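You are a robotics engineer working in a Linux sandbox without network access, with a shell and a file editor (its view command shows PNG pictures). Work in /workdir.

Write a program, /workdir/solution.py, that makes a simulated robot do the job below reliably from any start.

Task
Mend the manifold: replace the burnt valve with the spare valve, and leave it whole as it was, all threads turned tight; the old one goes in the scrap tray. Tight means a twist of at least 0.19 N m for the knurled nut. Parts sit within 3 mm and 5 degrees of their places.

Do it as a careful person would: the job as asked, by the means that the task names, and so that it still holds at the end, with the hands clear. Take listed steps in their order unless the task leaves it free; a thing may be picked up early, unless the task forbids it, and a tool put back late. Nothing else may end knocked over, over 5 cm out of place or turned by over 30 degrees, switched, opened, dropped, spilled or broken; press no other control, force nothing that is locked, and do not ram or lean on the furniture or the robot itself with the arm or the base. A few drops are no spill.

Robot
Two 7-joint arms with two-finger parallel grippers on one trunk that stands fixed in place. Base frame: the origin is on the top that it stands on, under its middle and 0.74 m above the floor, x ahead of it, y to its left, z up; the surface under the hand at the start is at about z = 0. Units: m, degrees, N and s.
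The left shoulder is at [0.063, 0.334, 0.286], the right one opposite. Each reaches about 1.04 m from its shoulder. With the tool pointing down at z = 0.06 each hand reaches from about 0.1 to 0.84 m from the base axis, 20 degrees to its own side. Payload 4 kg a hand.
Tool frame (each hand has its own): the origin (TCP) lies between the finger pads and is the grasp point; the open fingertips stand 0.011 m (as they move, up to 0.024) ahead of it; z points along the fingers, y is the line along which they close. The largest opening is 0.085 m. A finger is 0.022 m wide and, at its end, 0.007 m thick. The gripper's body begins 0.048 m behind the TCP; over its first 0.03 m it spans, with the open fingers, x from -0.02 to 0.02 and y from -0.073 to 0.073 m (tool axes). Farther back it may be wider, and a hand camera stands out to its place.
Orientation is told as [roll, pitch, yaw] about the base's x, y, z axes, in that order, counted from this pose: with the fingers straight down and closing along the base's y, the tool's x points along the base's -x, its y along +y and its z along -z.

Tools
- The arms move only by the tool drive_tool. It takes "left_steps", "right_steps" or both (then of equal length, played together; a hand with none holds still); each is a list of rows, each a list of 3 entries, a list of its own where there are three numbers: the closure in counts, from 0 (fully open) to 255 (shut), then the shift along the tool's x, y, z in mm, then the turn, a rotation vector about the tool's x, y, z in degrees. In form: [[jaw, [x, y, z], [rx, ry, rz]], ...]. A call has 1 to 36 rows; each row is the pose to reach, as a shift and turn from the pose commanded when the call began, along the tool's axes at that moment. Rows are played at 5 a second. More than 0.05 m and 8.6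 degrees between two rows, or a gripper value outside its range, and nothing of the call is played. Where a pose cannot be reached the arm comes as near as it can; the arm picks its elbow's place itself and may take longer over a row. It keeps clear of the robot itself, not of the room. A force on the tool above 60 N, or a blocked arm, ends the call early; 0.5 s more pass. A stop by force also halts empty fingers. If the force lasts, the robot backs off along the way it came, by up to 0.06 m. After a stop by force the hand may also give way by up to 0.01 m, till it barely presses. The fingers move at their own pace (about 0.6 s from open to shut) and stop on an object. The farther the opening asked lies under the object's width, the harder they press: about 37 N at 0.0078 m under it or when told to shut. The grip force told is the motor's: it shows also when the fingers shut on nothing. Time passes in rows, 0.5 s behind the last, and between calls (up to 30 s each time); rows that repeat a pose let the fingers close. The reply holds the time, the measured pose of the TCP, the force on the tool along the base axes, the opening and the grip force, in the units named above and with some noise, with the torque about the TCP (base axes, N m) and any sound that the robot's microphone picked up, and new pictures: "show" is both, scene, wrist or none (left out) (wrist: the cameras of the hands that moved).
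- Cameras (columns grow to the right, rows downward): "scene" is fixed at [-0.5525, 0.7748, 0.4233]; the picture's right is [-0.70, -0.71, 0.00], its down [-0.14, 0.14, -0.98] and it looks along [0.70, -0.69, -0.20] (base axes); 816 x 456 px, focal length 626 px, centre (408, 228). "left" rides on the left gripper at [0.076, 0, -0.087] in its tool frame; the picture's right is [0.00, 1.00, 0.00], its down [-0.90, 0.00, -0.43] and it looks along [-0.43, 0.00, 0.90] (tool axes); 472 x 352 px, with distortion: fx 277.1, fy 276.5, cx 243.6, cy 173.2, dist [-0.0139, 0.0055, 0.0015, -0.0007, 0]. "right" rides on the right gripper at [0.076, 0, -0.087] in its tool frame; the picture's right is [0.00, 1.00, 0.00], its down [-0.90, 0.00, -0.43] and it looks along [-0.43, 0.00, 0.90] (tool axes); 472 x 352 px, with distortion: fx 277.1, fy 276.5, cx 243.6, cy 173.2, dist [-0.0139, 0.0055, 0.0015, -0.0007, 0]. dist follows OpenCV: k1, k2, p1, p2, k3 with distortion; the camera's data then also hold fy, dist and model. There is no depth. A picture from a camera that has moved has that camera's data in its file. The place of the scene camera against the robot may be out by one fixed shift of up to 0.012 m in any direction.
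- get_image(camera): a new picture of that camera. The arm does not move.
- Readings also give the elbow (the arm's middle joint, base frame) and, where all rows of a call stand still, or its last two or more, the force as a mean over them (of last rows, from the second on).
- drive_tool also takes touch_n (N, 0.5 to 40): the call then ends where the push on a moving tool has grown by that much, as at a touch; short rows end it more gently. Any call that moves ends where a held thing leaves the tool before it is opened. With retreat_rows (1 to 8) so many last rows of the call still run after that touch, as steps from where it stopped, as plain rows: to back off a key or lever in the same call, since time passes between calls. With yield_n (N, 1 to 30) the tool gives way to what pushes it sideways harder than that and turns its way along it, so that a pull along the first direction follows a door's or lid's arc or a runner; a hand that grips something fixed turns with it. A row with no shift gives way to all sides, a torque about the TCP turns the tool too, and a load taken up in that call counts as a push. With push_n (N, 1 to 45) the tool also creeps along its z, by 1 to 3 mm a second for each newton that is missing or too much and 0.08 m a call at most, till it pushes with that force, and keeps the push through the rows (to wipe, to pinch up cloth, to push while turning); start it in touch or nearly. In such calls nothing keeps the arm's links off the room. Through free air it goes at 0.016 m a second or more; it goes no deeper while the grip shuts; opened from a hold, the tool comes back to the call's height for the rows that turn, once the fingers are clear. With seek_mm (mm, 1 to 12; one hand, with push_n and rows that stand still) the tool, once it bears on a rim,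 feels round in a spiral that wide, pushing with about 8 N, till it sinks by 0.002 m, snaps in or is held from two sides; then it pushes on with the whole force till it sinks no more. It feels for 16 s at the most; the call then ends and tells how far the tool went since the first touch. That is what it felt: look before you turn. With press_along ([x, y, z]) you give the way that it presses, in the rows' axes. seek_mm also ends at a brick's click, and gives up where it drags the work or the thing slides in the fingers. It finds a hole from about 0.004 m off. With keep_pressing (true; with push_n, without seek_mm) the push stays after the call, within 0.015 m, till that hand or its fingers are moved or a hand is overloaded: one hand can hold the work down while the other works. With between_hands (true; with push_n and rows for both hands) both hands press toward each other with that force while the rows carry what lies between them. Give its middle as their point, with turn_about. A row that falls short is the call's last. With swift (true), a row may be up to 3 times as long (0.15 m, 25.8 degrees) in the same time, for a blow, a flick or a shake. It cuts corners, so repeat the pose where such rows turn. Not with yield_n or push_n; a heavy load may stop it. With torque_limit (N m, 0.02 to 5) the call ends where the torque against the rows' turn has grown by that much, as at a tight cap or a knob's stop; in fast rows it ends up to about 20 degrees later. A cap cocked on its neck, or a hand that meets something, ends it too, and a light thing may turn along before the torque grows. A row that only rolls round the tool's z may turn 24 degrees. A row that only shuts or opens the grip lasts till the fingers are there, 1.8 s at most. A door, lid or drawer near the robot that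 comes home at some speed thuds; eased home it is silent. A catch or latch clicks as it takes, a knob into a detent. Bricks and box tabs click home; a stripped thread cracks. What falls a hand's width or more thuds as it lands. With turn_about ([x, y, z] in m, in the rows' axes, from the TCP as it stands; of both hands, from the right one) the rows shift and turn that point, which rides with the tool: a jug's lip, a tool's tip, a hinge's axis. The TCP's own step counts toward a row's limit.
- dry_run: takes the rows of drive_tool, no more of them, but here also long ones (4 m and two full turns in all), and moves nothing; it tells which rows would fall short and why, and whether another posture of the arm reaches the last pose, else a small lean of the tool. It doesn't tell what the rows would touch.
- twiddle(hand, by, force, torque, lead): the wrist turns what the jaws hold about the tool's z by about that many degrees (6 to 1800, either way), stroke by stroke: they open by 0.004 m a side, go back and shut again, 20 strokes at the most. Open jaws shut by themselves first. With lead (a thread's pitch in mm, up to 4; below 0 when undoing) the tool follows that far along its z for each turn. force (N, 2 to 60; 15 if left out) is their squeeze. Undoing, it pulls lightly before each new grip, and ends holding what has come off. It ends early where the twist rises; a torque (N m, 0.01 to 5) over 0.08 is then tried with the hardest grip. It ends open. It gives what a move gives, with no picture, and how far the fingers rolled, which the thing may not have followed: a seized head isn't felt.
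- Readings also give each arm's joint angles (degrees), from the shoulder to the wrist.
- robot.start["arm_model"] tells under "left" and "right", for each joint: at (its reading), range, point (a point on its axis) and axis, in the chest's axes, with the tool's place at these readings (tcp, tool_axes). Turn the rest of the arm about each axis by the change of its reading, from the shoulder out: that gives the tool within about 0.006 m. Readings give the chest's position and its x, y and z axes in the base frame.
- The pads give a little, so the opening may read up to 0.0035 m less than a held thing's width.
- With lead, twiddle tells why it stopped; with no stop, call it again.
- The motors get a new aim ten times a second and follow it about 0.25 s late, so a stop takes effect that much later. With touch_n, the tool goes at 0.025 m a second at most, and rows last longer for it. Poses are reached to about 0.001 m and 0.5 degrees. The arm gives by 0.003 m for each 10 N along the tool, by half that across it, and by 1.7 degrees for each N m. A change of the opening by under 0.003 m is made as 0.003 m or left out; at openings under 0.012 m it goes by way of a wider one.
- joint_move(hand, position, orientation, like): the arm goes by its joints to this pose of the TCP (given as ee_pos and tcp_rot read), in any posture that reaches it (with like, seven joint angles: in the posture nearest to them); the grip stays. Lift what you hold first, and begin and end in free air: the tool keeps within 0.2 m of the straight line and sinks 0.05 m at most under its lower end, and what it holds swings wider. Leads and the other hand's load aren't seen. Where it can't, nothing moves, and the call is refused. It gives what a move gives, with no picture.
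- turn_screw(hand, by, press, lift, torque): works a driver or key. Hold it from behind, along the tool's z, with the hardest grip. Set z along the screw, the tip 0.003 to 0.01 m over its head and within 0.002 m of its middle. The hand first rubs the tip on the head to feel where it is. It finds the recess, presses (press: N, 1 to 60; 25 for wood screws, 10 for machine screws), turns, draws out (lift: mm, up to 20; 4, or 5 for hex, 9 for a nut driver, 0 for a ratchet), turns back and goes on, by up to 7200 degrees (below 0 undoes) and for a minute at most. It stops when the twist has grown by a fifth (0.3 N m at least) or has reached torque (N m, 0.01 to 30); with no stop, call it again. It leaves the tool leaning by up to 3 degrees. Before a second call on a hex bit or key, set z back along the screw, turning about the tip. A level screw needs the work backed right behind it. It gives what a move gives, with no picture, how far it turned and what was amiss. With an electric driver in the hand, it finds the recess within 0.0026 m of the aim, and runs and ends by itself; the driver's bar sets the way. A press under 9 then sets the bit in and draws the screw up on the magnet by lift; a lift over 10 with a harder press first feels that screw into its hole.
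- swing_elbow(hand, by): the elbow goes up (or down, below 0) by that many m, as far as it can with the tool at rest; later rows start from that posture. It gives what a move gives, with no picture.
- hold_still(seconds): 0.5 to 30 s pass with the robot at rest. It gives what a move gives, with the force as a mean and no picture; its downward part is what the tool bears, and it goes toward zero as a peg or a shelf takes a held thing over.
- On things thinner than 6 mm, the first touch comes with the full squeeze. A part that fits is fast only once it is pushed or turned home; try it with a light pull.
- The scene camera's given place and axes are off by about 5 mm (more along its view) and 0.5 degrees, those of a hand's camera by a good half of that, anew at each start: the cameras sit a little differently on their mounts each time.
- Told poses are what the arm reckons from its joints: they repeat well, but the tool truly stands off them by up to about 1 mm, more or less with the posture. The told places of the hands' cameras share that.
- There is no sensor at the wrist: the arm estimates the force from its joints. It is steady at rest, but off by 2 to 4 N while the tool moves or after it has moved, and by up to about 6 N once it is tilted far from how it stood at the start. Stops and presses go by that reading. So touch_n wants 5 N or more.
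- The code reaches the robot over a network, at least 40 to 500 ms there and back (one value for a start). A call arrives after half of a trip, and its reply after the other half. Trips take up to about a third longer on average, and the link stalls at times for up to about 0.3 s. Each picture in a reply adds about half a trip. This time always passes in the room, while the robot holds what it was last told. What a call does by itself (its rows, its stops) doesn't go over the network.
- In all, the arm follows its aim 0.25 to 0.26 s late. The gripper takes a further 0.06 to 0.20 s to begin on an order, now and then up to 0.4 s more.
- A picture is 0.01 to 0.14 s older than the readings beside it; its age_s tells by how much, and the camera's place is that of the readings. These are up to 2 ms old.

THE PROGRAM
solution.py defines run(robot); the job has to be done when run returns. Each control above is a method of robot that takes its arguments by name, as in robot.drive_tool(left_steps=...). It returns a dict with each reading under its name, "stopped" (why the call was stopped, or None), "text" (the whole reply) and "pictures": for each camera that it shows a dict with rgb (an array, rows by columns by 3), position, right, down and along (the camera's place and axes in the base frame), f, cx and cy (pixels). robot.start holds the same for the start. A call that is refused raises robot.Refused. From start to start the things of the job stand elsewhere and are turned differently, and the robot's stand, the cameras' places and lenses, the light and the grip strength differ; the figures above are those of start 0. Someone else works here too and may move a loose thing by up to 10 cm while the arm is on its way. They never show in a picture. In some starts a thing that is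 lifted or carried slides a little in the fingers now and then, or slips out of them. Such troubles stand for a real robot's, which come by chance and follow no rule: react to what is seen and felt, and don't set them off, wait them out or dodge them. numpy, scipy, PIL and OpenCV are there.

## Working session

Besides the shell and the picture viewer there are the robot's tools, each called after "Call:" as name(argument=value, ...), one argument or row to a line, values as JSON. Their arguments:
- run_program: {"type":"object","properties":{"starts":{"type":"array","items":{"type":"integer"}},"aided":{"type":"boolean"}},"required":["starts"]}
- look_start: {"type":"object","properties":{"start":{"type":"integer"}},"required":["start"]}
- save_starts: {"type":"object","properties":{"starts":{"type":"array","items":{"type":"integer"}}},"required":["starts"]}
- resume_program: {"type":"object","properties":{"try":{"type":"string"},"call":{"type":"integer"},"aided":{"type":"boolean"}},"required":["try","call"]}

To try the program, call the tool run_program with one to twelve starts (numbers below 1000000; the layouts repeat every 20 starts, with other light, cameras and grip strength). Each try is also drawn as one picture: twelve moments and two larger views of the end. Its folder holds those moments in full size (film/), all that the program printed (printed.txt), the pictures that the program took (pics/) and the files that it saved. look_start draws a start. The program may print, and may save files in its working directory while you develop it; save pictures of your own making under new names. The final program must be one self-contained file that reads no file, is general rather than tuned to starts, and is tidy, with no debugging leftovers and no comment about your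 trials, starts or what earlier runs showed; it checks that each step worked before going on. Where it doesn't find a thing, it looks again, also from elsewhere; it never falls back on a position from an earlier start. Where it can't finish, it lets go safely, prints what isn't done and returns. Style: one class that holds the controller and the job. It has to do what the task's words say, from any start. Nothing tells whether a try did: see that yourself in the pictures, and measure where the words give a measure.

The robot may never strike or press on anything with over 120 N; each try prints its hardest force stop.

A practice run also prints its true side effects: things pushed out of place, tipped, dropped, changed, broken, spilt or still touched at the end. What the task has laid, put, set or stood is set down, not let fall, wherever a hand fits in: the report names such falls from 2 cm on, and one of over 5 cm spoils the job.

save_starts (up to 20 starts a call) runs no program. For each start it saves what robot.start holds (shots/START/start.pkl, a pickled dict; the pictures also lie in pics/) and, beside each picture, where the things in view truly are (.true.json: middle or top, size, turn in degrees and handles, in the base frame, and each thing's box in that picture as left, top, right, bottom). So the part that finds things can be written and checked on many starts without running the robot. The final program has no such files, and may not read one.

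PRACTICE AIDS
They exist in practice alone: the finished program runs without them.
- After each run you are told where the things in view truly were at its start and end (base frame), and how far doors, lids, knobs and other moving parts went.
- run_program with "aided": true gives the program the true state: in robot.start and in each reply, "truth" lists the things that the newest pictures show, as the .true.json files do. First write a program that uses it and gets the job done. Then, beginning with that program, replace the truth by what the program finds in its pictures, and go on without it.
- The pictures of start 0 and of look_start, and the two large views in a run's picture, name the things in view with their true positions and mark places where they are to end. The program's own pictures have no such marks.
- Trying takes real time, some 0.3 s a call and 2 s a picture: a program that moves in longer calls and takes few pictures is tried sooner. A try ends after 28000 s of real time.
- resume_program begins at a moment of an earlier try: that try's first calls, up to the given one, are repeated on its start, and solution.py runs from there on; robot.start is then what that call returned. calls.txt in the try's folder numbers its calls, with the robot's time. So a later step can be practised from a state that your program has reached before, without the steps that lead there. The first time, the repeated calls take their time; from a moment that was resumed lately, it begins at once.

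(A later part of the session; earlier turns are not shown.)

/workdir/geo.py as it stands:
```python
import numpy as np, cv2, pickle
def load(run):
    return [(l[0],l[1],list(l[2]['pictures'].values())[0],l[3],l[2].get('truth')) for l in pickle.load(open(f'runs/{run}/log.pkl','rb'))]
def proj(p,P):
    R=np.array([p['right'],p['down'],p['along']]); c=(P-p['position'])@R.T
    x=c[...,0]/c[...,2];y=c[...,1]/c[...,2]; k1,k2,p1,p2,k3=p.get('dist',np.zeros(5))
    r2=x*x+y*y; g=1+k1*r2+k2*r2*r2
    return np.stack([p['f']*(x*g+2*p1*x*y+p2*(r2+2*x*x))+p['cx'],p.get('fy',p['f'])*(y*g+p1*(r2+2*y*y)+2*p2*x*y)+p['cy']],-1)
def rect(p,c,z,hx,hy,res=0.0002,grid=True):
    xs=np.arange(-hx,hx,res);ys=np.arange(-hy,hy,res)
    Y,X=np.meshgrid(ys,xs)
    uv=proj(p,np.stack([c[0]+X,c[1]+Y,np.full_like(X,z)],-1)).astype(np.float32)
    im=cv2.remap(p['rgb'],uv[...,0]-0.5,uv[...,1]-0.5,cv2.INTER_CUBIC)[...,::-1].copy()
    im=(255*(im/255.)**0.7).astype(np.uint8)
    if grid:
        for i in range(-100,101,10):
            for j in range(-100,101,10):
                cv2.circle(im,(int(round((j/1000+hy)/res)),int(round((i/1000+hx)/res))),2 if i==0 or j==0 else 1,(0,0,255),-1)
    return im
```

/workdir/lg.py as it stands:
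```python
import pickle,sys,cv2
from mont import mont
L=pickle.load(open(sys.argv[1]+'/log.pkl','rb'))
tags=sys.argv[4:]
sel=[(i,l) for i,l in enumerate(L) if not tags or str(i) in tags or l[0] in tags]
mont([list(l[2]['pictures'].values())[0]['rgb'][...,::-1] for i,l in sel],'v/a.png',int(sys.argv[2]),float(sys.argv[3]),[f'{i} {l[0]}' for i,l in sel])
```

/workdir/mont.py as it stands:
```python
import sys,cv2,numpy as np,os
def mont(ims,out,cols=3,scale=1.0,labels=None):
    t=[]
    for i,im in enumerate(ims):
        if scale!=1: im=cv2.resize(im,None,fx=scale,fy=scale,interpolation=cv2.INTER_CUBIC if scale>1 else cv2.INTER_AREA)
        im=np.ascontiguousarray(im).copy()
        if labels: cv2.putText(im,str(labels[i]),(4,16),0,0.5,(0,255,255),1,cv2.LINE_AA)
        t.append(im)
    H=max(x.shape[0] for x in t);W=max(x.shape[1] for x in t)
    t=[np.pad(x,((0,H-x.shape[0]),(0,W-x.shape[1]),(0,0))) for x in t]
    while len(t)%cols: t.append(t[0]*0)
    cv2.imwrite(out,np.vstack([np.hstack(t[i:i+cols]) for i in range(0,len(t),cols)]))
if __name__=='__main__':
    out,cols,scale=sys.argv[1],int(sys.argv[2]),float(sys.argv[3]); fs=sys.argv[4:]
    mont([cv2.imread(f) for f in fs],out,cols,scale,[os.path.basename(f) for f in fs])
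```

Call:
run_program(
  starts=[1,3,4,5,6,7],
  aided=true,
)

```text
start 1: the program ran to its end; ended at 455 s after 100 calls; force stops 0; side effects: none; picture: runs/009_start1/film.png
truly, at the start (base frame, m): grey valve middle [0.24, -0.061, 0.037], turned -90.0 degrees; spare valve middle [0.233, -0.268, 0.009], turned 7.0 degrees; feed plate middle [0.24, -0.044, 0.07], turned -90.0 degrees; grey valve middle [0.24, -0.061, 0.087], turned -90.0 degrees; end cover middle [0.24, -0.05, 0.104], turned -90.0 degrees; knurled nut middle [0.24, -0.022, 0.12], turned -90.0 degrees; knurled nut middle [0.24, -0.078, 0.12], turned -90.0 degrees; burnt valve middle [0.24, -0.061, 0.053], turned -90.0 degrees; scrap tray top [0.27, 0.2, 0.004], turned -90.0 degrees; valve leaflet middle [0.586, -0.107, 0.133], turned -81.0 degrees; scrap tray middle [0.27, 0.2, 0.015], turned -90.0 degrees
truly, at the end (base frame, m): grey valve middle [0.24, -0.061, 0.037], turned -90.0 degrees; spare valve middle [0.233, -0.268, 0.009], turned 7.0 degrees; feed plate middle [0.24, -0.044, 0.07], turned -90.0 degrees; grey valve middle [0.24, -0.061, 0.087], turned -90.0 degrees; end cover middle [0.24, -0.05, 0.104], turned -90.0 degrees; knurled nut middle [0.24, -0.022, 0.12], turned 130.0 degrees; knurled nut middle [0.24, -0.078, 0.121], turned 170.0 degrees; burnt valve middle [0.24, -0.061, 0.053], turned -90.0 degrees; scrap tray top [0.27, 0.2, 0.004], turned -90.0 degrees; scrap tray middle [0.27, 0.2, 0.015], turned -90.0 degrees; valve leaflet middle [0.586, -0.107, 0.133], turned -81.0 degrees
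END

start 3: the program ran to its end; ended at 427 s after 112 calls; force stops 0; side effects: none; picture: runs/009_start3/film.png
truly, at the start (base frame, m): grey valve middle [0.19, -0.061, 0.037], turned -90.0 degrees; spare valve middle [0.288, -0.257, 0.009], turned -108.0 degrees; feed plate middle [0.19, -0.044, 0.07], turned -90.0 degrees; grey valve middle [0.19, -0.061, 0.087], turned -90.0 degrees; end cover middle [0.19, -0.05, 0.104], turned -90.0 degrees; knurled nut middle [0.19, -0.022, 0.12], turned -90.0 degrees; knurled nut middle [0.19, -0.078, 0.12], turned -90.0 degrees; burnt valve middle [0.19, -0.061, 0.053], turned -90.0 degrees; scrap tray top [0.22, 0.2, 0.004], turned -90.0 degrees; valve leaflet middle [0.473, 0.071, 0.133], turned -86.0 degrees; scrap tray middle [0.22, 0.2, 0.015], turned -90.0 degrees
truly, at the end (base frame, m): grey valve middle [0.19, -0.061, 0.037], turned -90.0 degrees; spare valve middle [0.288, -0.257, 0.009], turned -108.0 degrees; feed plate middle [0.19, -0.044, 0.07], turned -90.0 degrees; grey valve middle [0.19, -0.061, 0.087], turned -90.0 degrees; end cover middle [0.19, -0.05, 0.104], turned -90.0 degrees; knurled nut middle [0.19, -0.022, 0.12], turned 120.0 degrees; knurled nut middle [0.19, -0.078, 0.12], turned 116.0 degrees; burnt valve middle [0.19, -0.061, 0.053], turned -90.0 degrees; scrap tray top [0.22, 0.2, 0.004], turned -90.0 degrees; valve leaflet middle [0.473, 0.071, 0.133], turned -86.0 degrees; scrap tray middle [0.22, 0.2, 0.015], turned -90.0 degrees
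END

start 4: the program ran to its end; ended at 446 s after 112 calls; force stops 0; side effects: none; picture: runs/009_start4/film.png
truly, at the start (base frame, m): grey valve middle [0.24, -0.061, 0.037], turned -90.0 degrees; spare valve middle [0.185, -0.271, 0.009], turned 85.0 degrees; feed plate middle [0.24, -0.044, 0.07], turned -90.0 degrees; grey valve middle [0.24, -0.061, 0.087], turned -90.0 degrees; end cover middle [0.24, -0.05, 0.104], turned -90.0 degrees; knurled nut middle [0.24, -0.022, 0.12], turned -90.0 degrees; knurled nut middle [0.24, -0.078, 0.12], turned -90.0 degrees; burnt valve middle [0.24, -0.061, 0.053], turned -90.0 degrees; valve leaflet middle [0.55, -0.107, 0.133], turned -90.0 degrees; scrap tray middle [0.27, 0.2, 0.015], turned -90.0 degrees
truly, at the end (base frame, m): grey valve middle [0.24, -0.061, 0.037], turned -90.0 degrees; spare valve middle [0.185, -0.271, 0.009], turned 85.0 degrees; feed plate middle [0.24, -0.044, 0.07], turned -90.0 degrees; grey valve middle [0.24, -0.061, 0.087], turned -90.0 degrees; end cover middle [0.24, -0.05, 0.104], turned -90.0 degrees; knurled nut middle [0.24, -0.022, 0.12], turned 127.0 degrees; knurled nut middle [0.24, -0.078, 0.12], turned 118.0 degrees; burnt valve middle [0.24, -0.061, 0.053], turned -90.0 degrees; valve leaflet middle [0.55, -0.107, 0.133], turned -90.0 degrees; scrap tray middle [0.27, 0.2, 0.015], turned -90.0 degrees
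END

start 5: the program ran to its end; ended at 447 s after 112 calls; force stops 0; side effects: none; picture: runs/009_start5/film.png
truly, at the start (base frame, m): grey valve middle [0.24, -0.061, 0.037], turned -90.0 degrees; spare valve middle [0.123, -0.183, 0.009], turned 129.0 degrees; feed plate middle [0.24, -0.044, 0.07], turned -90.0 degrees; grey valve middle [0.24, -0.061, 0.087], turned -90.0 degrees; end cover middle [0.24, -0.05, 0.104], turned -90.0 degrees; knurled nut middle [0.24, -0.022, 0.12], turned -90.0 degrees; knurled nut middle [0.24, -0.078, 0.12], turned -90.0 degrees; burnt valve middle [0.24, -0.061, 0.053], turned -90.0 degrees; scrap tray top [0.27, 0.2, 0.004], turned -90.0 degrees; valve leaflet middle [0.498, 0.047, 0.133], turned -72.0 degrees; scrap tray middle [0.27, 0.2, 0.015], turned -90.0 degrees
truly, at the end (base frame, m): grey valve middle [0.24, -0.061, 0.037], turned -90.0 degrees; spare valve middle [0.123, -0.183, 0.009], turned 129.0 degrees; feed plate middle [0.24, -0.044, 0.07], turned -90.0 degrees; grey valve middle [0.24, -0.061, 0.087], turned -90.0 degrees; end cover middle [0.24, -0.05, 0.104], turned -90.0 degrees; knurled nut middle [0.24, -0.022, 0.12], turned 119.0 degrees; knurled nut middle [0.24, -0.078, 0.12], turned 118.0 degrees; burnt valve middle [0.24, -0.061, 0.053], turned -90.0 degrees; scrap tray top [0.27, 0.2, 0.004], turned -90.0 degrees; valve leaflet middle [0.498, 0.047, 0.133], turned -72.0 degrees; scrap tray middle [0.27, 0.2, 0.015], turned -90.0 degrees
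END

start 6: the program ran to its end; ended at 485 s after 111 calls; force stops 0; side effects: none; picture: runs/009_start6/film.png
truly, at the start (base frame, m): grey valve middle [0.24, -0.111, 0.037], turned -90.0 degrees; spare valve middle [0.189, -0.26, 0.009], turned 149.0 degrees; feed plate middle [0.24, -0.094, 0.07], turned -90.0 degrees; grey valve middle [0.24, -0.111, 0.087], turned -90.0 degrees; end cover middle [0.24, -0.1, 0.104], turned -90.0 degrees; knurled nut middle [0.24, -0.072, 0.12], turned -90.0 degrees; knurled nut middle [0.24, -0.128, 0.12], turned -90.0 degrees; burnt valve middle [0.24, -0.111, 0.053], turned -90.0 degrees; scrap tray top [0.27, 0.15, 0.004], turned -90.0 degrees; valve leaflet middle [0.505, -0.026, 0.133], turned -73.0 degrees; scrap tray middle [0.27, 0.15, 0.015], turned -90.0 degrees
truly, at the end (base frame, m): grey valve middle [0.24, -0.111, 0.037], turned -90.0 degrees; spare valve middle [0.189, -0.26, 0.009], turned 149.0 degrees; feed plate middle [0.24, -0.094, 0.07], turned -90.0 degrees; grey valve middle [0.24, -0.111, 0.087], turned -90.0 degrees; end cover middle [0.24, -0.1, 0.104], turned -90.0 degrees; knurled nut middle [0.24, -0.072, 0.12], turned 116.0 degrees; knurled nut middle [0.24, -0.128, 0.12], turned 106.0 degrees; burnt valve middle [0.24, -0.111, 0.053], turned -90.0 degrees; scrap tray top [0.27, 0.15, 0.004], turned -90.0 degrees; valve leaflet middle [0.505, -0.026, 0.133], turned -73.0 degrees; scrap tray middle [0.27, 0.15, 0.015], turned -90.0 degrees
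END

start 7: the program ran to its end; ended at 519 s after 107 calls; force stops 0; side effects: none; picture: runs/009_start7/film.png
truly, at the start (base frame, m): grey valve middle [0.24, -0.061, 0.037], turned -90.0 degrees; spare valve middle [0.143, -0.213, 0.009], turned 22.0 degrees; feed plate middle [0.24, -0.044, 0.07], turned -90.0 degrees; grey valve middle [0.24, -0.061, 0.087], turned -90.0 degrees; end cover middle [0.24, -0.05, 0.104], turned -90.0 degrees; knurled nut middle [0.24, -0.022, 0.12], turned -90.0 degrees; knurled nut middle [0.24, -0.078, 0.12], turned -90.0 degrees; burnt valve middle [0.24, -0.061, 0.053], turned -90.0 degrees; scrap tray top [0.27, 0.2, 0.004], turned -90.0 degrees; valve leaflet middle [0.575, -0.088, 0.133], turned -85.0 degrees; scrap tray middle [0.27, 0.2, 0.015], turned -90.0 degrees
truly, at the end (base frame, m): grey valve middle [0.24, -0.061, 0.037], turned -90.0 degrees; spare valve middle [0.143, -0.213, 0.009], turned 22.0 degrees; feed plate middle [0.24, -0.044, 0.07], turned -90.0 degrees; grey valve middle [0.24, -0.061, 0.087], turned -90.0 degrees; end cover middle [0.24, -0.05, 0.104], turned -90.0 degrees; knurled nut middle [0.24, -0.022, 0.12], turned 114.0 degrees; knurled nut middle [0.24, -0.078, 0.12], turned 110.0 degrees; burnt valve middle [0.24, -0.061, 0.053], turned -90.0 degrees; scrap tray top [0.27, 0.2, 0.004], turned -90.0 degrees; scrap tray middle [0.27, 0.2, 0.015], turned -90.0 degrees; valve leaflet middle [0.575, -0.088, 0.133], turned -85.0 degrees
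END
```

```bash
cd /workdir; sed -n '/=== nut 0/,/=== nut 1/p' runs/009_start3/log.txt | cut -c1-520; for s in 1 4 5 6 7; do echo "#### $s"; grep -E "===|NUT|twiddle " runs/009_start$s/log.txt | sed -E 's/\[[0-9., -]+\] [-0-9.]+ F/F/' | cut -c1-250 | grep -vE "start|lifted|above"; done
```

```text
=== nut 0 off (0, 0) tq 0.26
6 go e[ 0.2  0.  -0.2] 10.8 [0.1902, -0.022, 0.1798] -11.2 F [1.0, -1.8, 0.1] T 0.01 o 0.0387 0.0  
7 go e[-0.1  0.3 -0.4] 11.9 [0.1899, -0.0217, 0.1386] -11.1 F [-0.6, -0.4, 0.7] T 0.04 o 0.0387 0.0  
   NUT start [0.19, -0.022, 0.12] -90.0 0
9 stroke e[-0.4  0.   0. ] 20.9 [0.1896, -0.022, 0.1397] -11.0 F [1.1, 0.3, 0.7] T -0.05 o 0.0372 0.1  
10 stroke e[ 0.2 -0.1  0.6] 27.9 [0.1902, -0.0221, 0.1409] -11.3 F [1.3, 0.5, -0.6] T 0.16 o 0.0372 0.1  
11 stroke e[ 0.  -0.1  0.4] 34.9 [0.19, -0.0221, 0.1414] -11.3 F [-0.3, 0.6, 0.1] T 0.06 o 0.0372 0.0  
12 stroke e[-0.1  0.3 -0.6] 42.3 [0.1899, -0.0217, 0.1411] -11.1 F [0.5, -1.9, -0.8] T -0.04 o 0.0372 0.0  
13 stroke e[-0.1 -0.1  0.5] 49.5 [0.1899, -0.0221, 0.1428] -11.4 F [-0.7, -1.5, 0.0] T -0.05 o 0.0372 0.0  
14 stroke e[ 0.  -0.5  0.5] 56.7 [0.19, -0.0225, 0.1435] -10.9 F [-1.2, -1.3, 1.1] T -0.09 o 0.0372 0.1  
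15 stroke e[ 0.4 -0.3  0.3] 63.9 [0.1904, -0.0223, 0.144] -11.1 F [-0.9, -1.4, -1.1] T 0.07 o 0.0372 0.1  
16 stroke e[-0.2  0.3  1.3] 71.1 [0.1898, -0.0217, 0.1456] -11.4 F [0.7, -0.2, 0.5] T -0.05 o 0.0372 0.1  
17 stroke e[ 0.1 -0.4  0.5] 78.6 [0.1901, -0.0224, 0.1455] -11.4 F [0.0, -0.6, 1.1] T 0.09 o 0.0372 0.1  
18 stroke e[-0.1 -0.5  0.5] 81.2 [0.1899, -0.0225, 0.1458] 99.1 F [1.8, -3.5, -0.6] T 0.09 o 0.026 36.5  
19 go e[-0.2 -0.2 -0.3] 82.0 [0.1898, -0.0222, 0.149] 99.1 F [2.2, -3.0, -2.4] T -0.03 o 0.026 36.6  
20 go e[ 0.3  0.  -0.4] 83.7 [0.1903, -0.022, 0.1696] 98.9 F [-1.5, -0.6, -0.5] T -0.11 o 0.026 36.9  
   NUT lifted [0.19, -0.021, 0.151] 24.0 0
22 go e[-0.2  0.  -0.3] 87.5 [0.1898, -0.022, 0.1547] -131.3 F [0.2, -0.5, 0.9] T 0.0 o 0.026 37.1  
   NUT above [0.19, -0.022, 0.136] 154.0 0
24 go e[ 0.6 -0.1  0. ] 89.8 [0.1906, -0.0221, 0.1453] -131.3 F [-0.7, -2.8, -0.1] T -0.01 o 0.026 36.6 stopped in row 8 (left hand): the force on the tool changed by as much as was asked; the commanded pose now lies on the row's line, as far along as the tool got 
   NUT seat [0.19, -0.022, 0.126] 154.0 0
26 stroke e[-0.3 -0.3 -0.1] 94.0 [0.1897, -0.0223, 0.1445] -11.1 F [-1.5, 0.0, 0.2] T 0.0 o 0.026 36.3  
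   NUT turned [0.19, -0.022, 0.126] -86.0 0
28 grip e[-0.3 -0.3 -0. ] 95.0 [0.1897, -0.0223, 0.1446] -11.0 F [0.4, -1.2, -0.3] T 0.03 o 0.0372 0.0  
29 back e[-0.7 -0.4  0.9] 98.5 [0.1893, -0.0224, 0.1455] -130.9 F [0.9, -2.2, 0.1] T 0.13 o 0.0372 0.1  
30 stroke e[ 0.1 -0.4  0.1] 102.4 [0.1901, -0.0224, 0.1441] -11.3 F [-3.0, 1.0, 1.0] T 0.05 o 0.026 36.8  
   NUT turned [0.19, -0.022, 0.125] 34.0 0
pull
32 go e[ 0.2 -0.4 -3.9] 103.6 [0.1902, -0.0224, 0.1441] -11.3 F [-2.6, -1.1, -8.4] T 0.05 o 0.026 36.9  
33 go e[ 0.2 -0.4  0.1] 104.8 [0.1902, -0.0224, 0.1441] -11.2 F [-2.6, 1.3, 1.2] T 0.07 o 0.026 36.7  
34 grip e[ 0.  -0.2 -0.1] 105.9 [0.19, -0.0222, 0.1439] -11.2 F [0.6, 0.2, -0.6] T 0.04 o 0.0372 0.1  
35 back e[-0.4 -0.8 -0.2] 109.4 [0.1896, -0.0228, 0.1438] -130.9 F [-0.7, -0.2, 1.0] T 0.02 o 0.0372 0.1  
36 stroke e[ 0.7 -0.4 -0.2] 113.3 [0.1907, -0.0224, 0.1431] -11.4 F [-2.4, -0.3, 0.2] T 0.03 o 0.026 36.4  
37 grip e[-0.2 -0.4  0.2] 114.2 [0.1898, -0.0224, 0.1435] -10.9 F [-0.2, -0.8, 0.4] T -0.02 o 0.0372 0.0  
38 back e[ 0.  -0.1  0.1] 117.7 [0.19, -0.0221, 0.1434] -130.8 F [-0.7, -1.2, 0.5] T 0.16 o 0.0372 0.0  
39 stroke e[ 0.1 -0.1 -0.5] 121.5 [0.1901, -0.0221, 0.1421] -11.3 F [-5.4, 1.0, 0.2] T 0.02 o 0.026 36.8  
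40 grip e[ 0.3 -0.1 -0.5] 123.3 [0.1903, -0.0221, 0.1421] -11.2 F [0.6, 0.1, -0.8] T -0.05 o 0.0372 0.0  
41 back e[ 0.2 -0.1 -0.5] 126.8 [0.1902, -0.0221, 0.1421] -131.1 F [0.1, -1.9, -0.2] T 0.07 o 0.0372 0.0  
42 stroke e[-0.2 -0.1 -0.5] 130.5 [0.1898, -0.0221, 0.1415] -11.3 F [-4.5, 0.2, 0.0] T 0.0 o 0.026 36.9  
43 grip e[ 0.  -0.2 -0.4] 131.9 [0.19, -0.0222, 0.1416] -11.4 F [-0.9, -0.8, 0.6] T -0.06 o 0.0372 0.1  
44 back e[0.5 0.3 0.2] 135.9 [0.1905, -0.0217, 0.1422] -131.2 F [-1.0, -1.4, 1.0] T 0.0 o 0.0372 0.0  
45 stroke e[-0.8 -0.1  0.2] 139.8 [0.1892, -0.0221, 0.1415] -11.2 F [-1.7, -1.8, 0.5] T -0.03 o 0.026 37.3  
46 grip e[0.9 0.6 0.7] 140.9 [0.1909, -0.0214, 0.142] -11.0 F [-1.4, -1.4, 0.8] T -0.06 o 0.0372 0.0  
47 back e[ 0.1 -0.3  0.6] 144.2 [0.1901, -0.0223, 0.1419] -130.7 F [-0.7, -0.9, -0.5] T 0.04 o 0.0372 0.0  
48 stroke e[-1.1  0.1  0.2] 147.9 [0.1889, -0.0219, 0.1408] -11.3 F [-4.2, -2.6, 0.0] T 0.14 o 0.026 36.6  
49 grip e[0.9 1.  0.2] 148.8 [0.1909, -0.021, 0.1408] -11.0 F [-0.3, -1.2, -0.5] T -0.02 o 0.0372 0.0  
50 back e[-0.5  0.4  0.6] 152.1 [0.1895, -0.0216, 0.1412] -130.8 F [0.1, -0.9, 0.1] T 0.03 o 0.0372 0.0  
   NUT before twiddle [0.19, -0.022, 0.122] -87.0 0
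52 go e[0.4 0.2 0.5] 155.8 [0.1904, -0.0218, 0.1405] 108.8 F [1.0, -0.7, 0.7] T -0.01 o 0.0372 0.1  
53 twiddle 199.4 [0.19, -0.0224, 0.1383] 18.5 F [-0.2, -1.7, -0.8] T 0.02 o 0.0391 0.0 the twist at the wrist rose to the torque asked for {'fingers rolled': 490.0, 'strokes': 5}
time_s: 199.4 | left_ee_pos: [0.19, -0.0224, 0.1383] | left_tcp_rot: [0.0, -0.1, 18.5] | left_contact_force: [-0.2, -1.7, -0.8] | left_mean force: [-0.03, -1.52, -0.56] | left_torque: [0.2, -0.13, 0.02] | left_opening: 0.0391 | left_grip_force: 0.0 | left_joint angles: [41.2, 27.6, -38.8, 113.2, 23.5, 47.0, 68.3] | left_elbow: [0.209, 0.209, 0.6601] | right_ee_pos: [0.3301, -0.55, 0.3603] | right_tcp_rot: [0.2, 0.1, -89.7] | right_contact_force: [1.5, -0.7, 0.9] | right_mean force: [1.45, -0.7, 0.95] | right_torque
   NUT twiddled [0.19, -0.022, 0.12] 123.0 0
55 twiddle 210.7 [0.1901, -0.0223, 0.138] 15.3 F [-0.5, -1.2, 0.3] T 0.09 o 0.0391 0.0 the twist at the wrist rose to the torque asked for {'fingers rolled': 2.0, 'strokes': 2}
time_s: 210.7 | left_ee_pos: [0.1901, -0.0223, 0.138] | left_tcp_rot: [-0.1, -0.1, 15.3] | left_contact_force: [-0.5, -1.2, 0.3] | left_mean force: [-0.49, -1.2, 0.19] | left_torque: [0.03, -0.19, 0.09] | left_opening: 0.0391 | left_grip_force: 0.0 | left_joint angles: [40.6, 27.9, -39.8, 113.3, 24.3, 47.1, 70.7] | left_elbow: [0.2111, 0.209, 0.66] | right_ee_pos: [0.3301, -0.55, 0.3603] | right_tcp_rot: [0.2, 0.1, -89.7] | right_contact_force: [1.4, -0.9, 0.9] | right_mean force: [1.4, -0.84, 0.97] | right_torque:
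   NUT twiddled [0.19, -0.022, 0.12] 120.0 0
57 grip e[0. 0. 0.] 211.5 [0.1901, -0.0223, 0.138] 15.3 F [-0.6, -1.2, 0.2] T 0.08 o 0.0391 0.1  
58 go e[-0.2  0.6  0.2] 212.6 [0.1898, -0.0214, 0.1802] 15.3 F [-0.5, -0.5, -0.7] T 0.06 o 0.0391 0.1  
=== nut 1 off (0.001, 0) tq 0.26
#### 1
=== nut 0 off (0, 0) tq 0.22
   NUT seat [0.24, -0.022, 0.126] 161.0 0
   NUT turned [0.24, -0.022, 0.126] -80.0 0
   NUT turned [0.24, -0.022, 0.125] 41.0 0
   NUT before twiddle [0.24, -0.022, 0.122] -80.0 0
53 twiddle 220.5 F [0.8, -0.7, 0.8] T -0.21 o 0.0388 0.0 the twist at the wrist rose to the torque asked for {'fingers rolled': 490.0, 'strokes': 5}
   NUT twiddled [0.24, -0.022, 0.12] 132.0 0
55 twiddle 232.9 F [0.2, 1.4, 1.0] T -0.1 o 0.0388 0.0 the twist at the wrist rose to the torque asked for {'fingers rolled': 1.0, 'strokes': 2}
   NUT twiddled [0.24, -0.022, 0.12] 130.0 0
=== nut 1 off (0, 0) tq 0.22
   NUT seat [0.24, -0.078, 0.126] 160.0 0
   NUT turned [0.24, -0.078, 0.126] -80.0 0
   NUT turned [0.24, -0.078, 0.125] 40.0 0
   NUT before twiddle [0.24, -0.078, 0.124] -175.0 0
95 twiddle 432.1 F [-0.9, -0.4, 1.0] T -0.01 o 0.0388 0.2  {'fingers rolled': 900.0, 'strokes': 6}
   NUT twiddled [0.24, -0.078, 0.122] 9.0 0
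97 twiddle 451.7 F [1.1, 0.4, 1.7] T -0.04 o 0.0388 0.0  {'fingers rolled': 200.0, 'strokes': 2}
   NUT twiddled [0.24, -0.078, 0.121] 170.0 0
#### 4
=== nut 0 off (0, 0) tq 0.3
   NUT seat [0.24, -0.022, 0.126] 163.0 0
   NUT turned [0.24, -0.022, 0.126] -77.0 0
   NUT turned [0.24, -0.022, 0.125] 43.0 0
   NUT before twiddle [0.24, -0.022, 0.122] -78.0 0
54 twiddle 212.9 F [-0.5, 0.2, 2.0] T -0.11 o 0.0391 0.1 the twist at the wrist rose to the torque asked for {'fingers rolled': 490.0, 'strokes': 5}
   NUT twiddled [0.24, -0.022, 0.12] 132.0 0
56 twiddle 224.9 F [-0.4, 0.8, 1.0] T -0.05 o 0.0391 0.0 the twist at the wrist rose to the torque asked for {'fingers rolled': 1.0, 'strokes': 2}
   NUT twiddled [0.24, -0.022, 0.12] 127.0 0
=== nut 1 off (0, 0.0015) tq 0.3
   NUT seat [0.24, -0.078, 0.126] 161.0 0
   NUT turned [0.24, -0.078, 0.126] -80.0 0
   NUT turned [0.24, -0.078, 0.125] 40.0 0
   NUT before twiddle [0.24, -0.078, 0.122] -81.0 0
107 twiddle 432.0 F [-1.1, 0.9, 0.6] T -0.22 o 0.0391 0.1 the twist at the wrist rose to the torque asked for {'fingers rolled': 506.0, 'strokes': 5}
   NUT twiddled [0.24, -0.078, 0.12] 121.0 0
109 twiddle 444.0 F [0.3, 0.7, 0.9] T -0.05 o 0.0391 0.1 the twist at the wrist rose to the torque asked for {'fingers rolled': 1.0, 'strokes': 2}
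   NUT twiddled [0.24, -0.078, 0.12] 118.0 0
#### 5
=== nut 0 off (0, 0) tq 0.35
   NUT seat [0.24, -0.022, 0.126] 161.0 0
   NUT turned [0.24, -0.022, 0.126] -79.0 0
   NUT turned [0.24, -0.022, 0.125] 41.0 0
   NUT before twiddle [0.24, -0.022, 0.122] -80.0 0
53 twiddle 208.3 F [0.0, -0.7, 0.6] T 0.09 o 0.0388 0.1 the twist at the wrist rose to the torque asked for {'fingers rolled': 490.0, 'strokes': 5}
   NUT twiddled [0.24, -0.022, 0.12] 122.0 0
55 twiddle 221.3 F [1.4, -0.2, -0.1] T 0.0 o 0.0391 0.0 the twist at the wrist rose to the torque asked for {'fingers rolled': 2.0, 'strokes': 2}
   NUT twiddled [0.24, -0.022, 0.12] 119.0 0
=== nut 1 off (0.002, 0) tq 0.35
   NUT seat [0.24, -0.078, 0.126] 161.0 0
   NUT turned [0.24, -0.078, 0.126] -79.0 0
   NUT turned [0.24, -0.078, 0.125] 41.0 0
   NUT before twiddle [0.24, -0.078, 0.122] -81.0 0
107 twiddle 433.5 F [0.4, -0.5, 0.7] T -0.01 o 0.0388 0.0 the twist at the wrist rose to the torque asked for {'fingers rolled': 506.0, 'strokes': 5}
   NUT twiddled [0.24, -0.078, 0.12] 121.0 0
109 twiddle 445.3 F [0.3, -0.5, 0.4] T 0.1 o 0.0388 0.1 the twist at the wrist rose to the torque asked for {'fingers rolled': 2.0, 'strokes': 2}
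   NUT twiddled [0.24, -0.078, 0.12] 118.0 0
#### 6
=== nut 0 off (0, 0) tq 0.42
   NUT seat [0.24, -0.072, 0.126] 159.0 0
   NUT turned [0.24, -0.072, 0.126] -81.0 0
   NUT turned [0.24, -0.072, 0.125] 39.0 0
   NUT before twiddle [0.24, -0.072, 0.122] -83.0 0
53 twiddle 209.5 F [-0.4, -0.2, -0.2] T -0.01 o 0.0392 0.1 the twist at the wrist rose to the torque asked for {'fingers rolled': 505.0, 'strokes': 5}
   NUT twiddled [0.24, -0.072, 0.12] 118.0 0
55 twiddle 221.3 F [0.3, -1.1, -0.7] T 0.0 o 0.0392 0.1 the twist at the wrist rose to the torque asked for {'fingers rolled': 1.0, 'strokes': 2}
   NUT twiddled [0.24, -0.072, 0.12] 116.0 0
=== nut 1 off (0, -0.002) tq 0.42
   NUT seat [0.24, -0.128, 0.126] 157.0 0
   NUT turned [0.24, -0.128, 0.126] -82.0 0
   NUT turned [0.24, -0.128, 0.125] 38.0 0
   NUT before twiddle [0.24, -0.128, 0.122] -82.0 0
106 twiddle 431.4 F [-2.2, 0.1, -0.5] T -0.08 o 0.0387 0.0 the twist at the wrist rose to the torque asked for {'fingers rolled': 506.0, 'strokes': 5}
   NUT twiddled [0.24, -0.128, 0.12] 114.0 0
108 twiddle 482.5 F [-0.1, 0.2, 0.0] T -0.01 o 0.0392 0.1  {'fingers rolled': 200.0, 'strokes': 7}
   NUT twiddled [0.24, -0.128, 0.12] 106.0 0
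#### 7
=== nut 0 off (0, 0) tq 0.5
   NUT seat [0.24, -0.022, 0.126] 159.0 0
   NUT turned [0.24, -0.022, 0.126] -81.0 0
   NUT turned [0.24, -0.022, 0.125] 40.0 0
   NUT before twiddle [0.24, -0.022, 0.123] -64.0 0
49 twiddle 226.1 F [0.2, 0.3, 2.0] T -0.04 o 0.0404 0.1  {'fingers rolled': 900.0, 'strokes': 6}
   NUT twiddled [0.24, -0.022, 0.12] 132.0 0
51 twiddle 266.4 F [0.5, -2.0, 1.6] T -0.04 o 0.0396 0.0  {'fingers rolled': 200.0, 'strokes': 5}
   NUT twiddled [0.24, -0.022, 0.12] 114.0 0
=== nut 1 off (-0.001, -0.001) tq 0.5
   NUT seat [0.24, -0.078, 0.126] 158.0 0
   NUT turned [0.24, -0.078, 0.126] -81.0 0
   NUT turned [0.24, -0.078, 0.125] 40.0 0
   NUT before twiddle [0.24, -0.078, 0.122] -79.0 0
102 twiddle 494.0 F [1.1, 0.0, 0.0] T 0.21 o 0.0396 0.1 the twist at the wrist rose to the torque asked for {'fingers rolled': 530.0, 'strokes': 6}
   NUT twiddled [0.24, -0.078, 0.12] 111.0 0
104 twiddle 515.7 F [1.0, -0.4, 2.2] T 0.06 o 0.04 0.0  {'fingers rolled': 200.0, 'strokes': 3}
   NUT twiddled [0.24, -0.078, 0.12] 110.0 0
```

```bash
cd /workdir; python3 lg.py runs/007_start1 4 1.0 16 18 20 21 25 26 30 31 34 35 38 39 41 57 65 73
```

```text
(no output)
```

View /workdir/v/a.png

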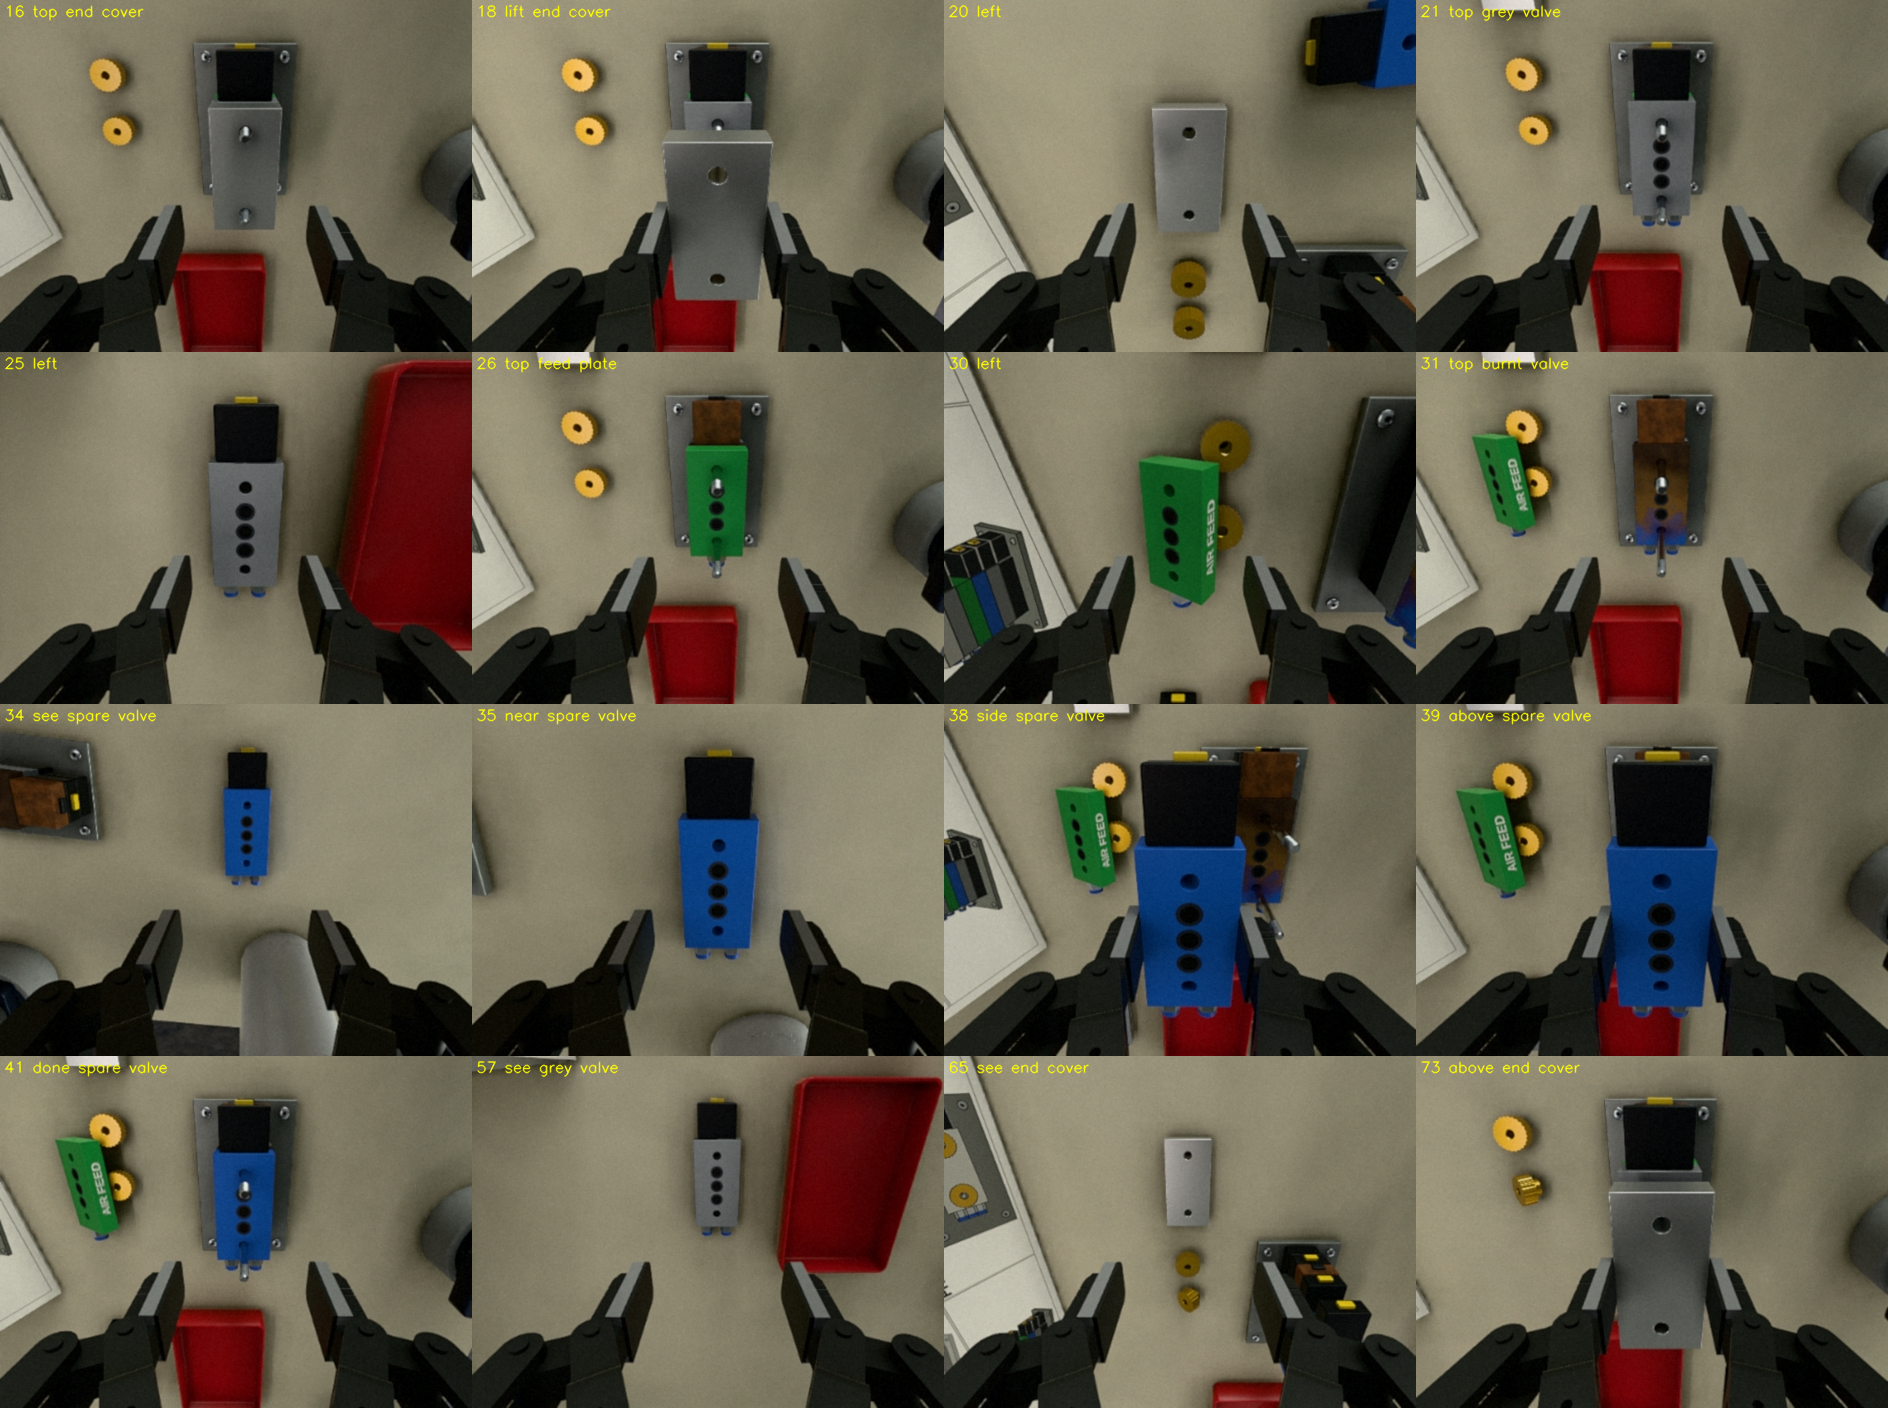

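```bash
cd /workdir; python3 -c "
from geo import *; from mont import mont
ims=[];lab=[]
for S in (2,3,4,5,6,7,9,10,12,14,16,17):
    L=load(f'008_start{S}')
    o=[l for l in L if l[0]=='over' and l[1]=='left']
    ims+=[o[0][2]['rgb'][...,::-1],o[1][2]['rgb'][...,::-1]];lab+=[S,S]
mont(ims,'v/a.png',6,0.68,lab)
print(o[0][2].keys(), o[0][2]['dist'],o[0][2].get('age_s'),o[0][2].get('model'))
"
```

```text
dict_keys(['position', 'right', 'down', 'along', 'f', 'cx', 'cy', 'fy', 'dist', 'model', 'age_s', 'rgb']) [-0.0139  0.0055  0.0015 -0.0007  0.    ] 0.12 radial
```

View /workdir/v/a.png

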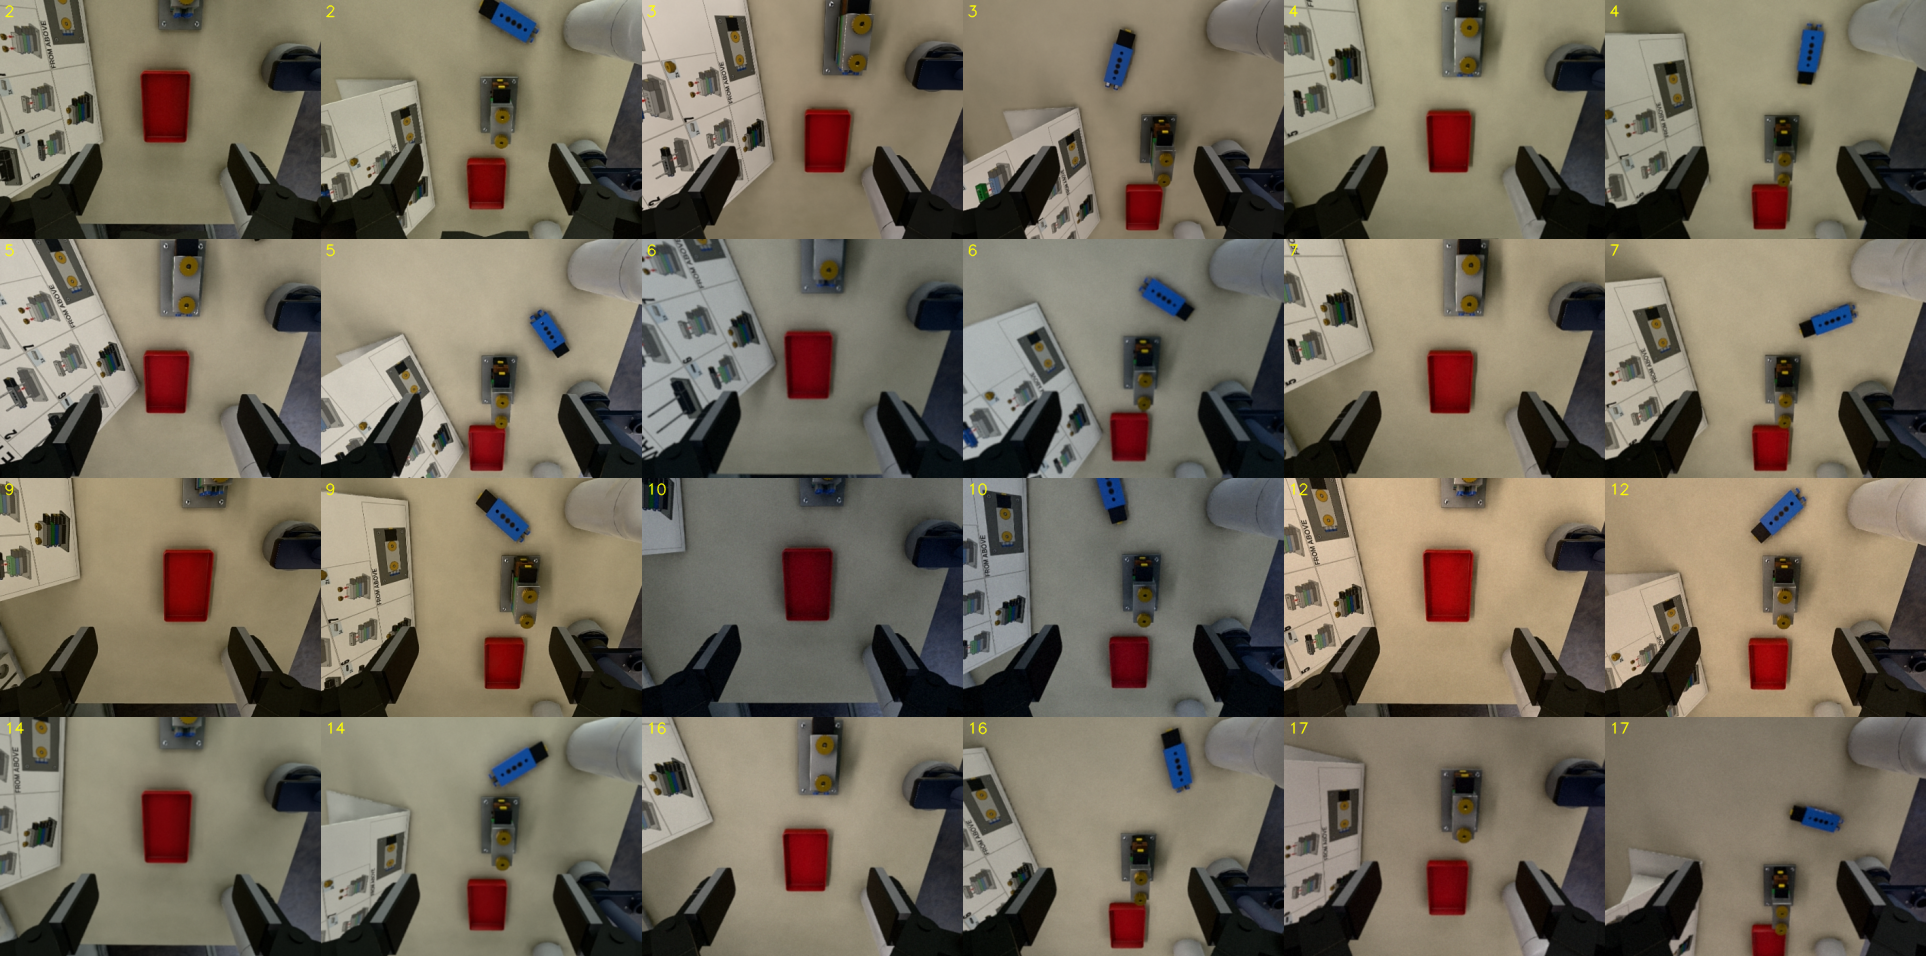

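```bash
cd /workdir; cat > colstat.py <<'EOF'
from geo import *
import collections
def feat(rgb):
    l=np.log(cv2.GaussianBlur(rgb.astype(np.float32),(0,0),0.8)+8)
    return np.stack([l.mean(2),l[...,0]-l[...,1],l[...,2]-l[...,1]],-1)
def tablecol(F):
    f=F[:210].reshape(-1,3); f=f[f[:,0]>np.median(f[:,0])-0.3]
    m=np.median(f,0)
    for i in range(8):
        k=(np.abs(f-m)/[0.35,0.03,0.04]).max(1)<1
        if k.sum()>10: m=f[k].mean(0)
    return m
D=collections.defaultdict(list)
runs=['005_start0','007_start1']+[f'008_start{s}' for s in (2,3,4,5,6,7,9,10,12,14,16,17)]
for run in runs:
    tc=[]
    for tag,h,p,rd,tr in load(run):
        if h!='left': continue
        F=feat(p['rgb']); m=tablecol(F); tc.append(m)
        top=max([t['centre'][2] for t in tr if 'centre' in t and t['size'][1]==0.042 or 0]+[0]) if 0 else 0
        for t in tr:
            if 'centre' not in t or t['tilt']>3: continue
            c=np.array(t['centre']); n=t['name']; a=np.radians(t['yaw']); u=np.array([np.cos(a),np.sin(a),0]); v=np.array([-u[1],u[0],0])
            if n=='knurled nut': P=[c+0.009*(np.cos(k)*u+np.sin(k)*v)+[0,0,0.008] for k in range(6)]
            elif n=='scrap tray': P=[c+i*u*0.03+j*v*0.02-[0,0,0.011] for i in(-1,1) for j in(-1,1)]
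            elif n=='valve leaflet': P=[c+i*u*0.02-0.085*v+[0,0,-0.118] for i in range(-9,10)]
            else:
                if n!='end cover' and 0.02<c[2]<0.1 and not tag.startswith('top '+n): continue
                off={'end cover':0,'feed plate':0.006}.get(n,-0.0105)
                P=[c+(off+i*0.015)*u+j*v*0.013+[0,0,0.008] for i in(-2,-1,0,1,2) for j in(-1,1)]
            uv=proj(p,np.array(P)); k=(uv[:,0]>2)&(uv[:,0]<469)&(uv[:,1]>2)&(uv[:,1]<200)
            if k.sum()<4: continue
            D[n].append(np.median(F[uv[k,1].astype(int),uv[k,0].astype(int)],0)-m)
            if 'valve' in n and 'leaf' not in n:
                uv=proj(p,np.array([c+0.045*u+[0,0,0.008]]))[0]
                if 2<uv[0]<469 and 2<uv[1]<200: D[n+' coil'].append(F[int(uv[1]),int(uv[0])]-m)
    print(run,np.round(np.median(tc,0),3),np.round(np.std(tc,0),3))
for n,d in D.items():
    print(n,len(d)); print(np.round(np.percentile(d,[2,15,50,85,98],axis=0).T,2))
EOF
python3 colstat.py
```

```text
005_start0 [ 4.86   0.057 -0.19 ] [0.051 0.003 0.004]
007_start1 [ 4.825  0.041 -0.19 ] [0.107 0.009 0.025]
008_start2 [ 4.881  0.041 -0.209] [0.06  0.003 0.007]
008_start3 [ 4.819  0.084 -0.178] [0.037 0.003 0.005]
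008_start4 [ 4.935  0.034 -0.203] [0.042 0.001 0.002]
008_start5 [ 5.036  0.055 -0.152] [0.046 0.002 0.004]
008_start6 [ 4.884e+00 -3.000e-03 -9.200e-02] [0.072 0.003 0.005]
008_start7 [ 4.994  0.072 -0.191] [0.047 0.002 0.003]
008_start9 [ 4.901  0.088 -0.245] [0.045 0.003 0.004]
008_start10 [ 4.767 -0.015 -0.06 ] [0.057 0.001 0.001]
008_start12 [ 5.068  0.13  -0.232] [0.057 0.005 0.003]
008_start14 [ 4.982  0.01  -0.154] [0.065 0.004 0.005]
008_start16 [ 4.941  0.056 -0.145] [0.063 0.002 0.001]
008_start17 [ 4.783  0.08  -0.148] [0.048 0.003 0.003]
end cover 166
[[-1.04 -0.97 -0.53  0.37  0.68]
 [-1.64 -1.41 -0.04 -0.01  0.02]
 [-0.    0.06  0.14  0.86  0.89]]
valve leaflet 117
[[-1.26 -0.89 -0.42  0.2   0.36]
 [-1.35 -0.04 -0.03 -0.02 -0.01]
 [-0.8  -0.06  0.04  0.09  0.1 ]]
knurled nut 237
[[-2.   -1.4  -1.06  0.17  0.43]
 [-1.31 -0.51  0.18  0.21  0.22]
 [-1.99 -1.89 -1.35  0.49  0.86]]
grey valve 30
[[-0.68 -0.55 -0.35 -0.21 -0.18]
 [-0.1  -0.09 -0.07 -0.05 -0.01]
 [ 0.04  0.13  0.18  0.19  0.19]]
grey valve coil 23
[[-2.56 -2.45 -2.2  -1.98 -1.93]
 [-0.23 -0.17 -0.12 -0.09 -0.06]
 [ 0.1   0.13  0.25  0.29  0.31]]
feed plate 4
[[-1.1  -1.04 -0.93 -0.89 -0.87]
 [-1.59 -1.58 -1.55 -1.49 -1.46]
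 [-0.68 -0.67 -0.65 -0.63 -0.62]]
scrap tray 10
[[-1.64 -1.62 -1.54 -1.39 -1.26]
 [ 0.66  1.95  2.11  2.21  2.31]
 [-0.29  0.15  0.29  0.6   0.73]]
burnt valve 2
[[-1.19 -1.14 -1.01 -0.89 -0.84]
 [ 0.28  0.28  0.29  0.3   0.3 ]
 [-0.71 -0.67 -0.56 -0.45 -0.41]]
burnt valve coil 2
[[-1.2  -1.2  -1.19 -1.18 -1.17]
 [ 0.45  0.45  0.45  0.46  0.46]
 [-0.74 -0.72 -0.67 -0.62 -0.6 ]]
spare valve 182
[[-0.96 -0.88 -0.71 -0.61 -0.48]
 [-1.55 -1.41 -1.11 -0.88 -0.7 ]
 [ 0.76  0.8   0.83  0.86  0.87]]
spare valve coil 174
[[-2.29 -2.18 -1.97 -1.79 -1.61]
 [-0.34 -0.22 -0.07  0.09  0.15]
 [-0.09  0.03  0.23  0.41  0.52]]
```

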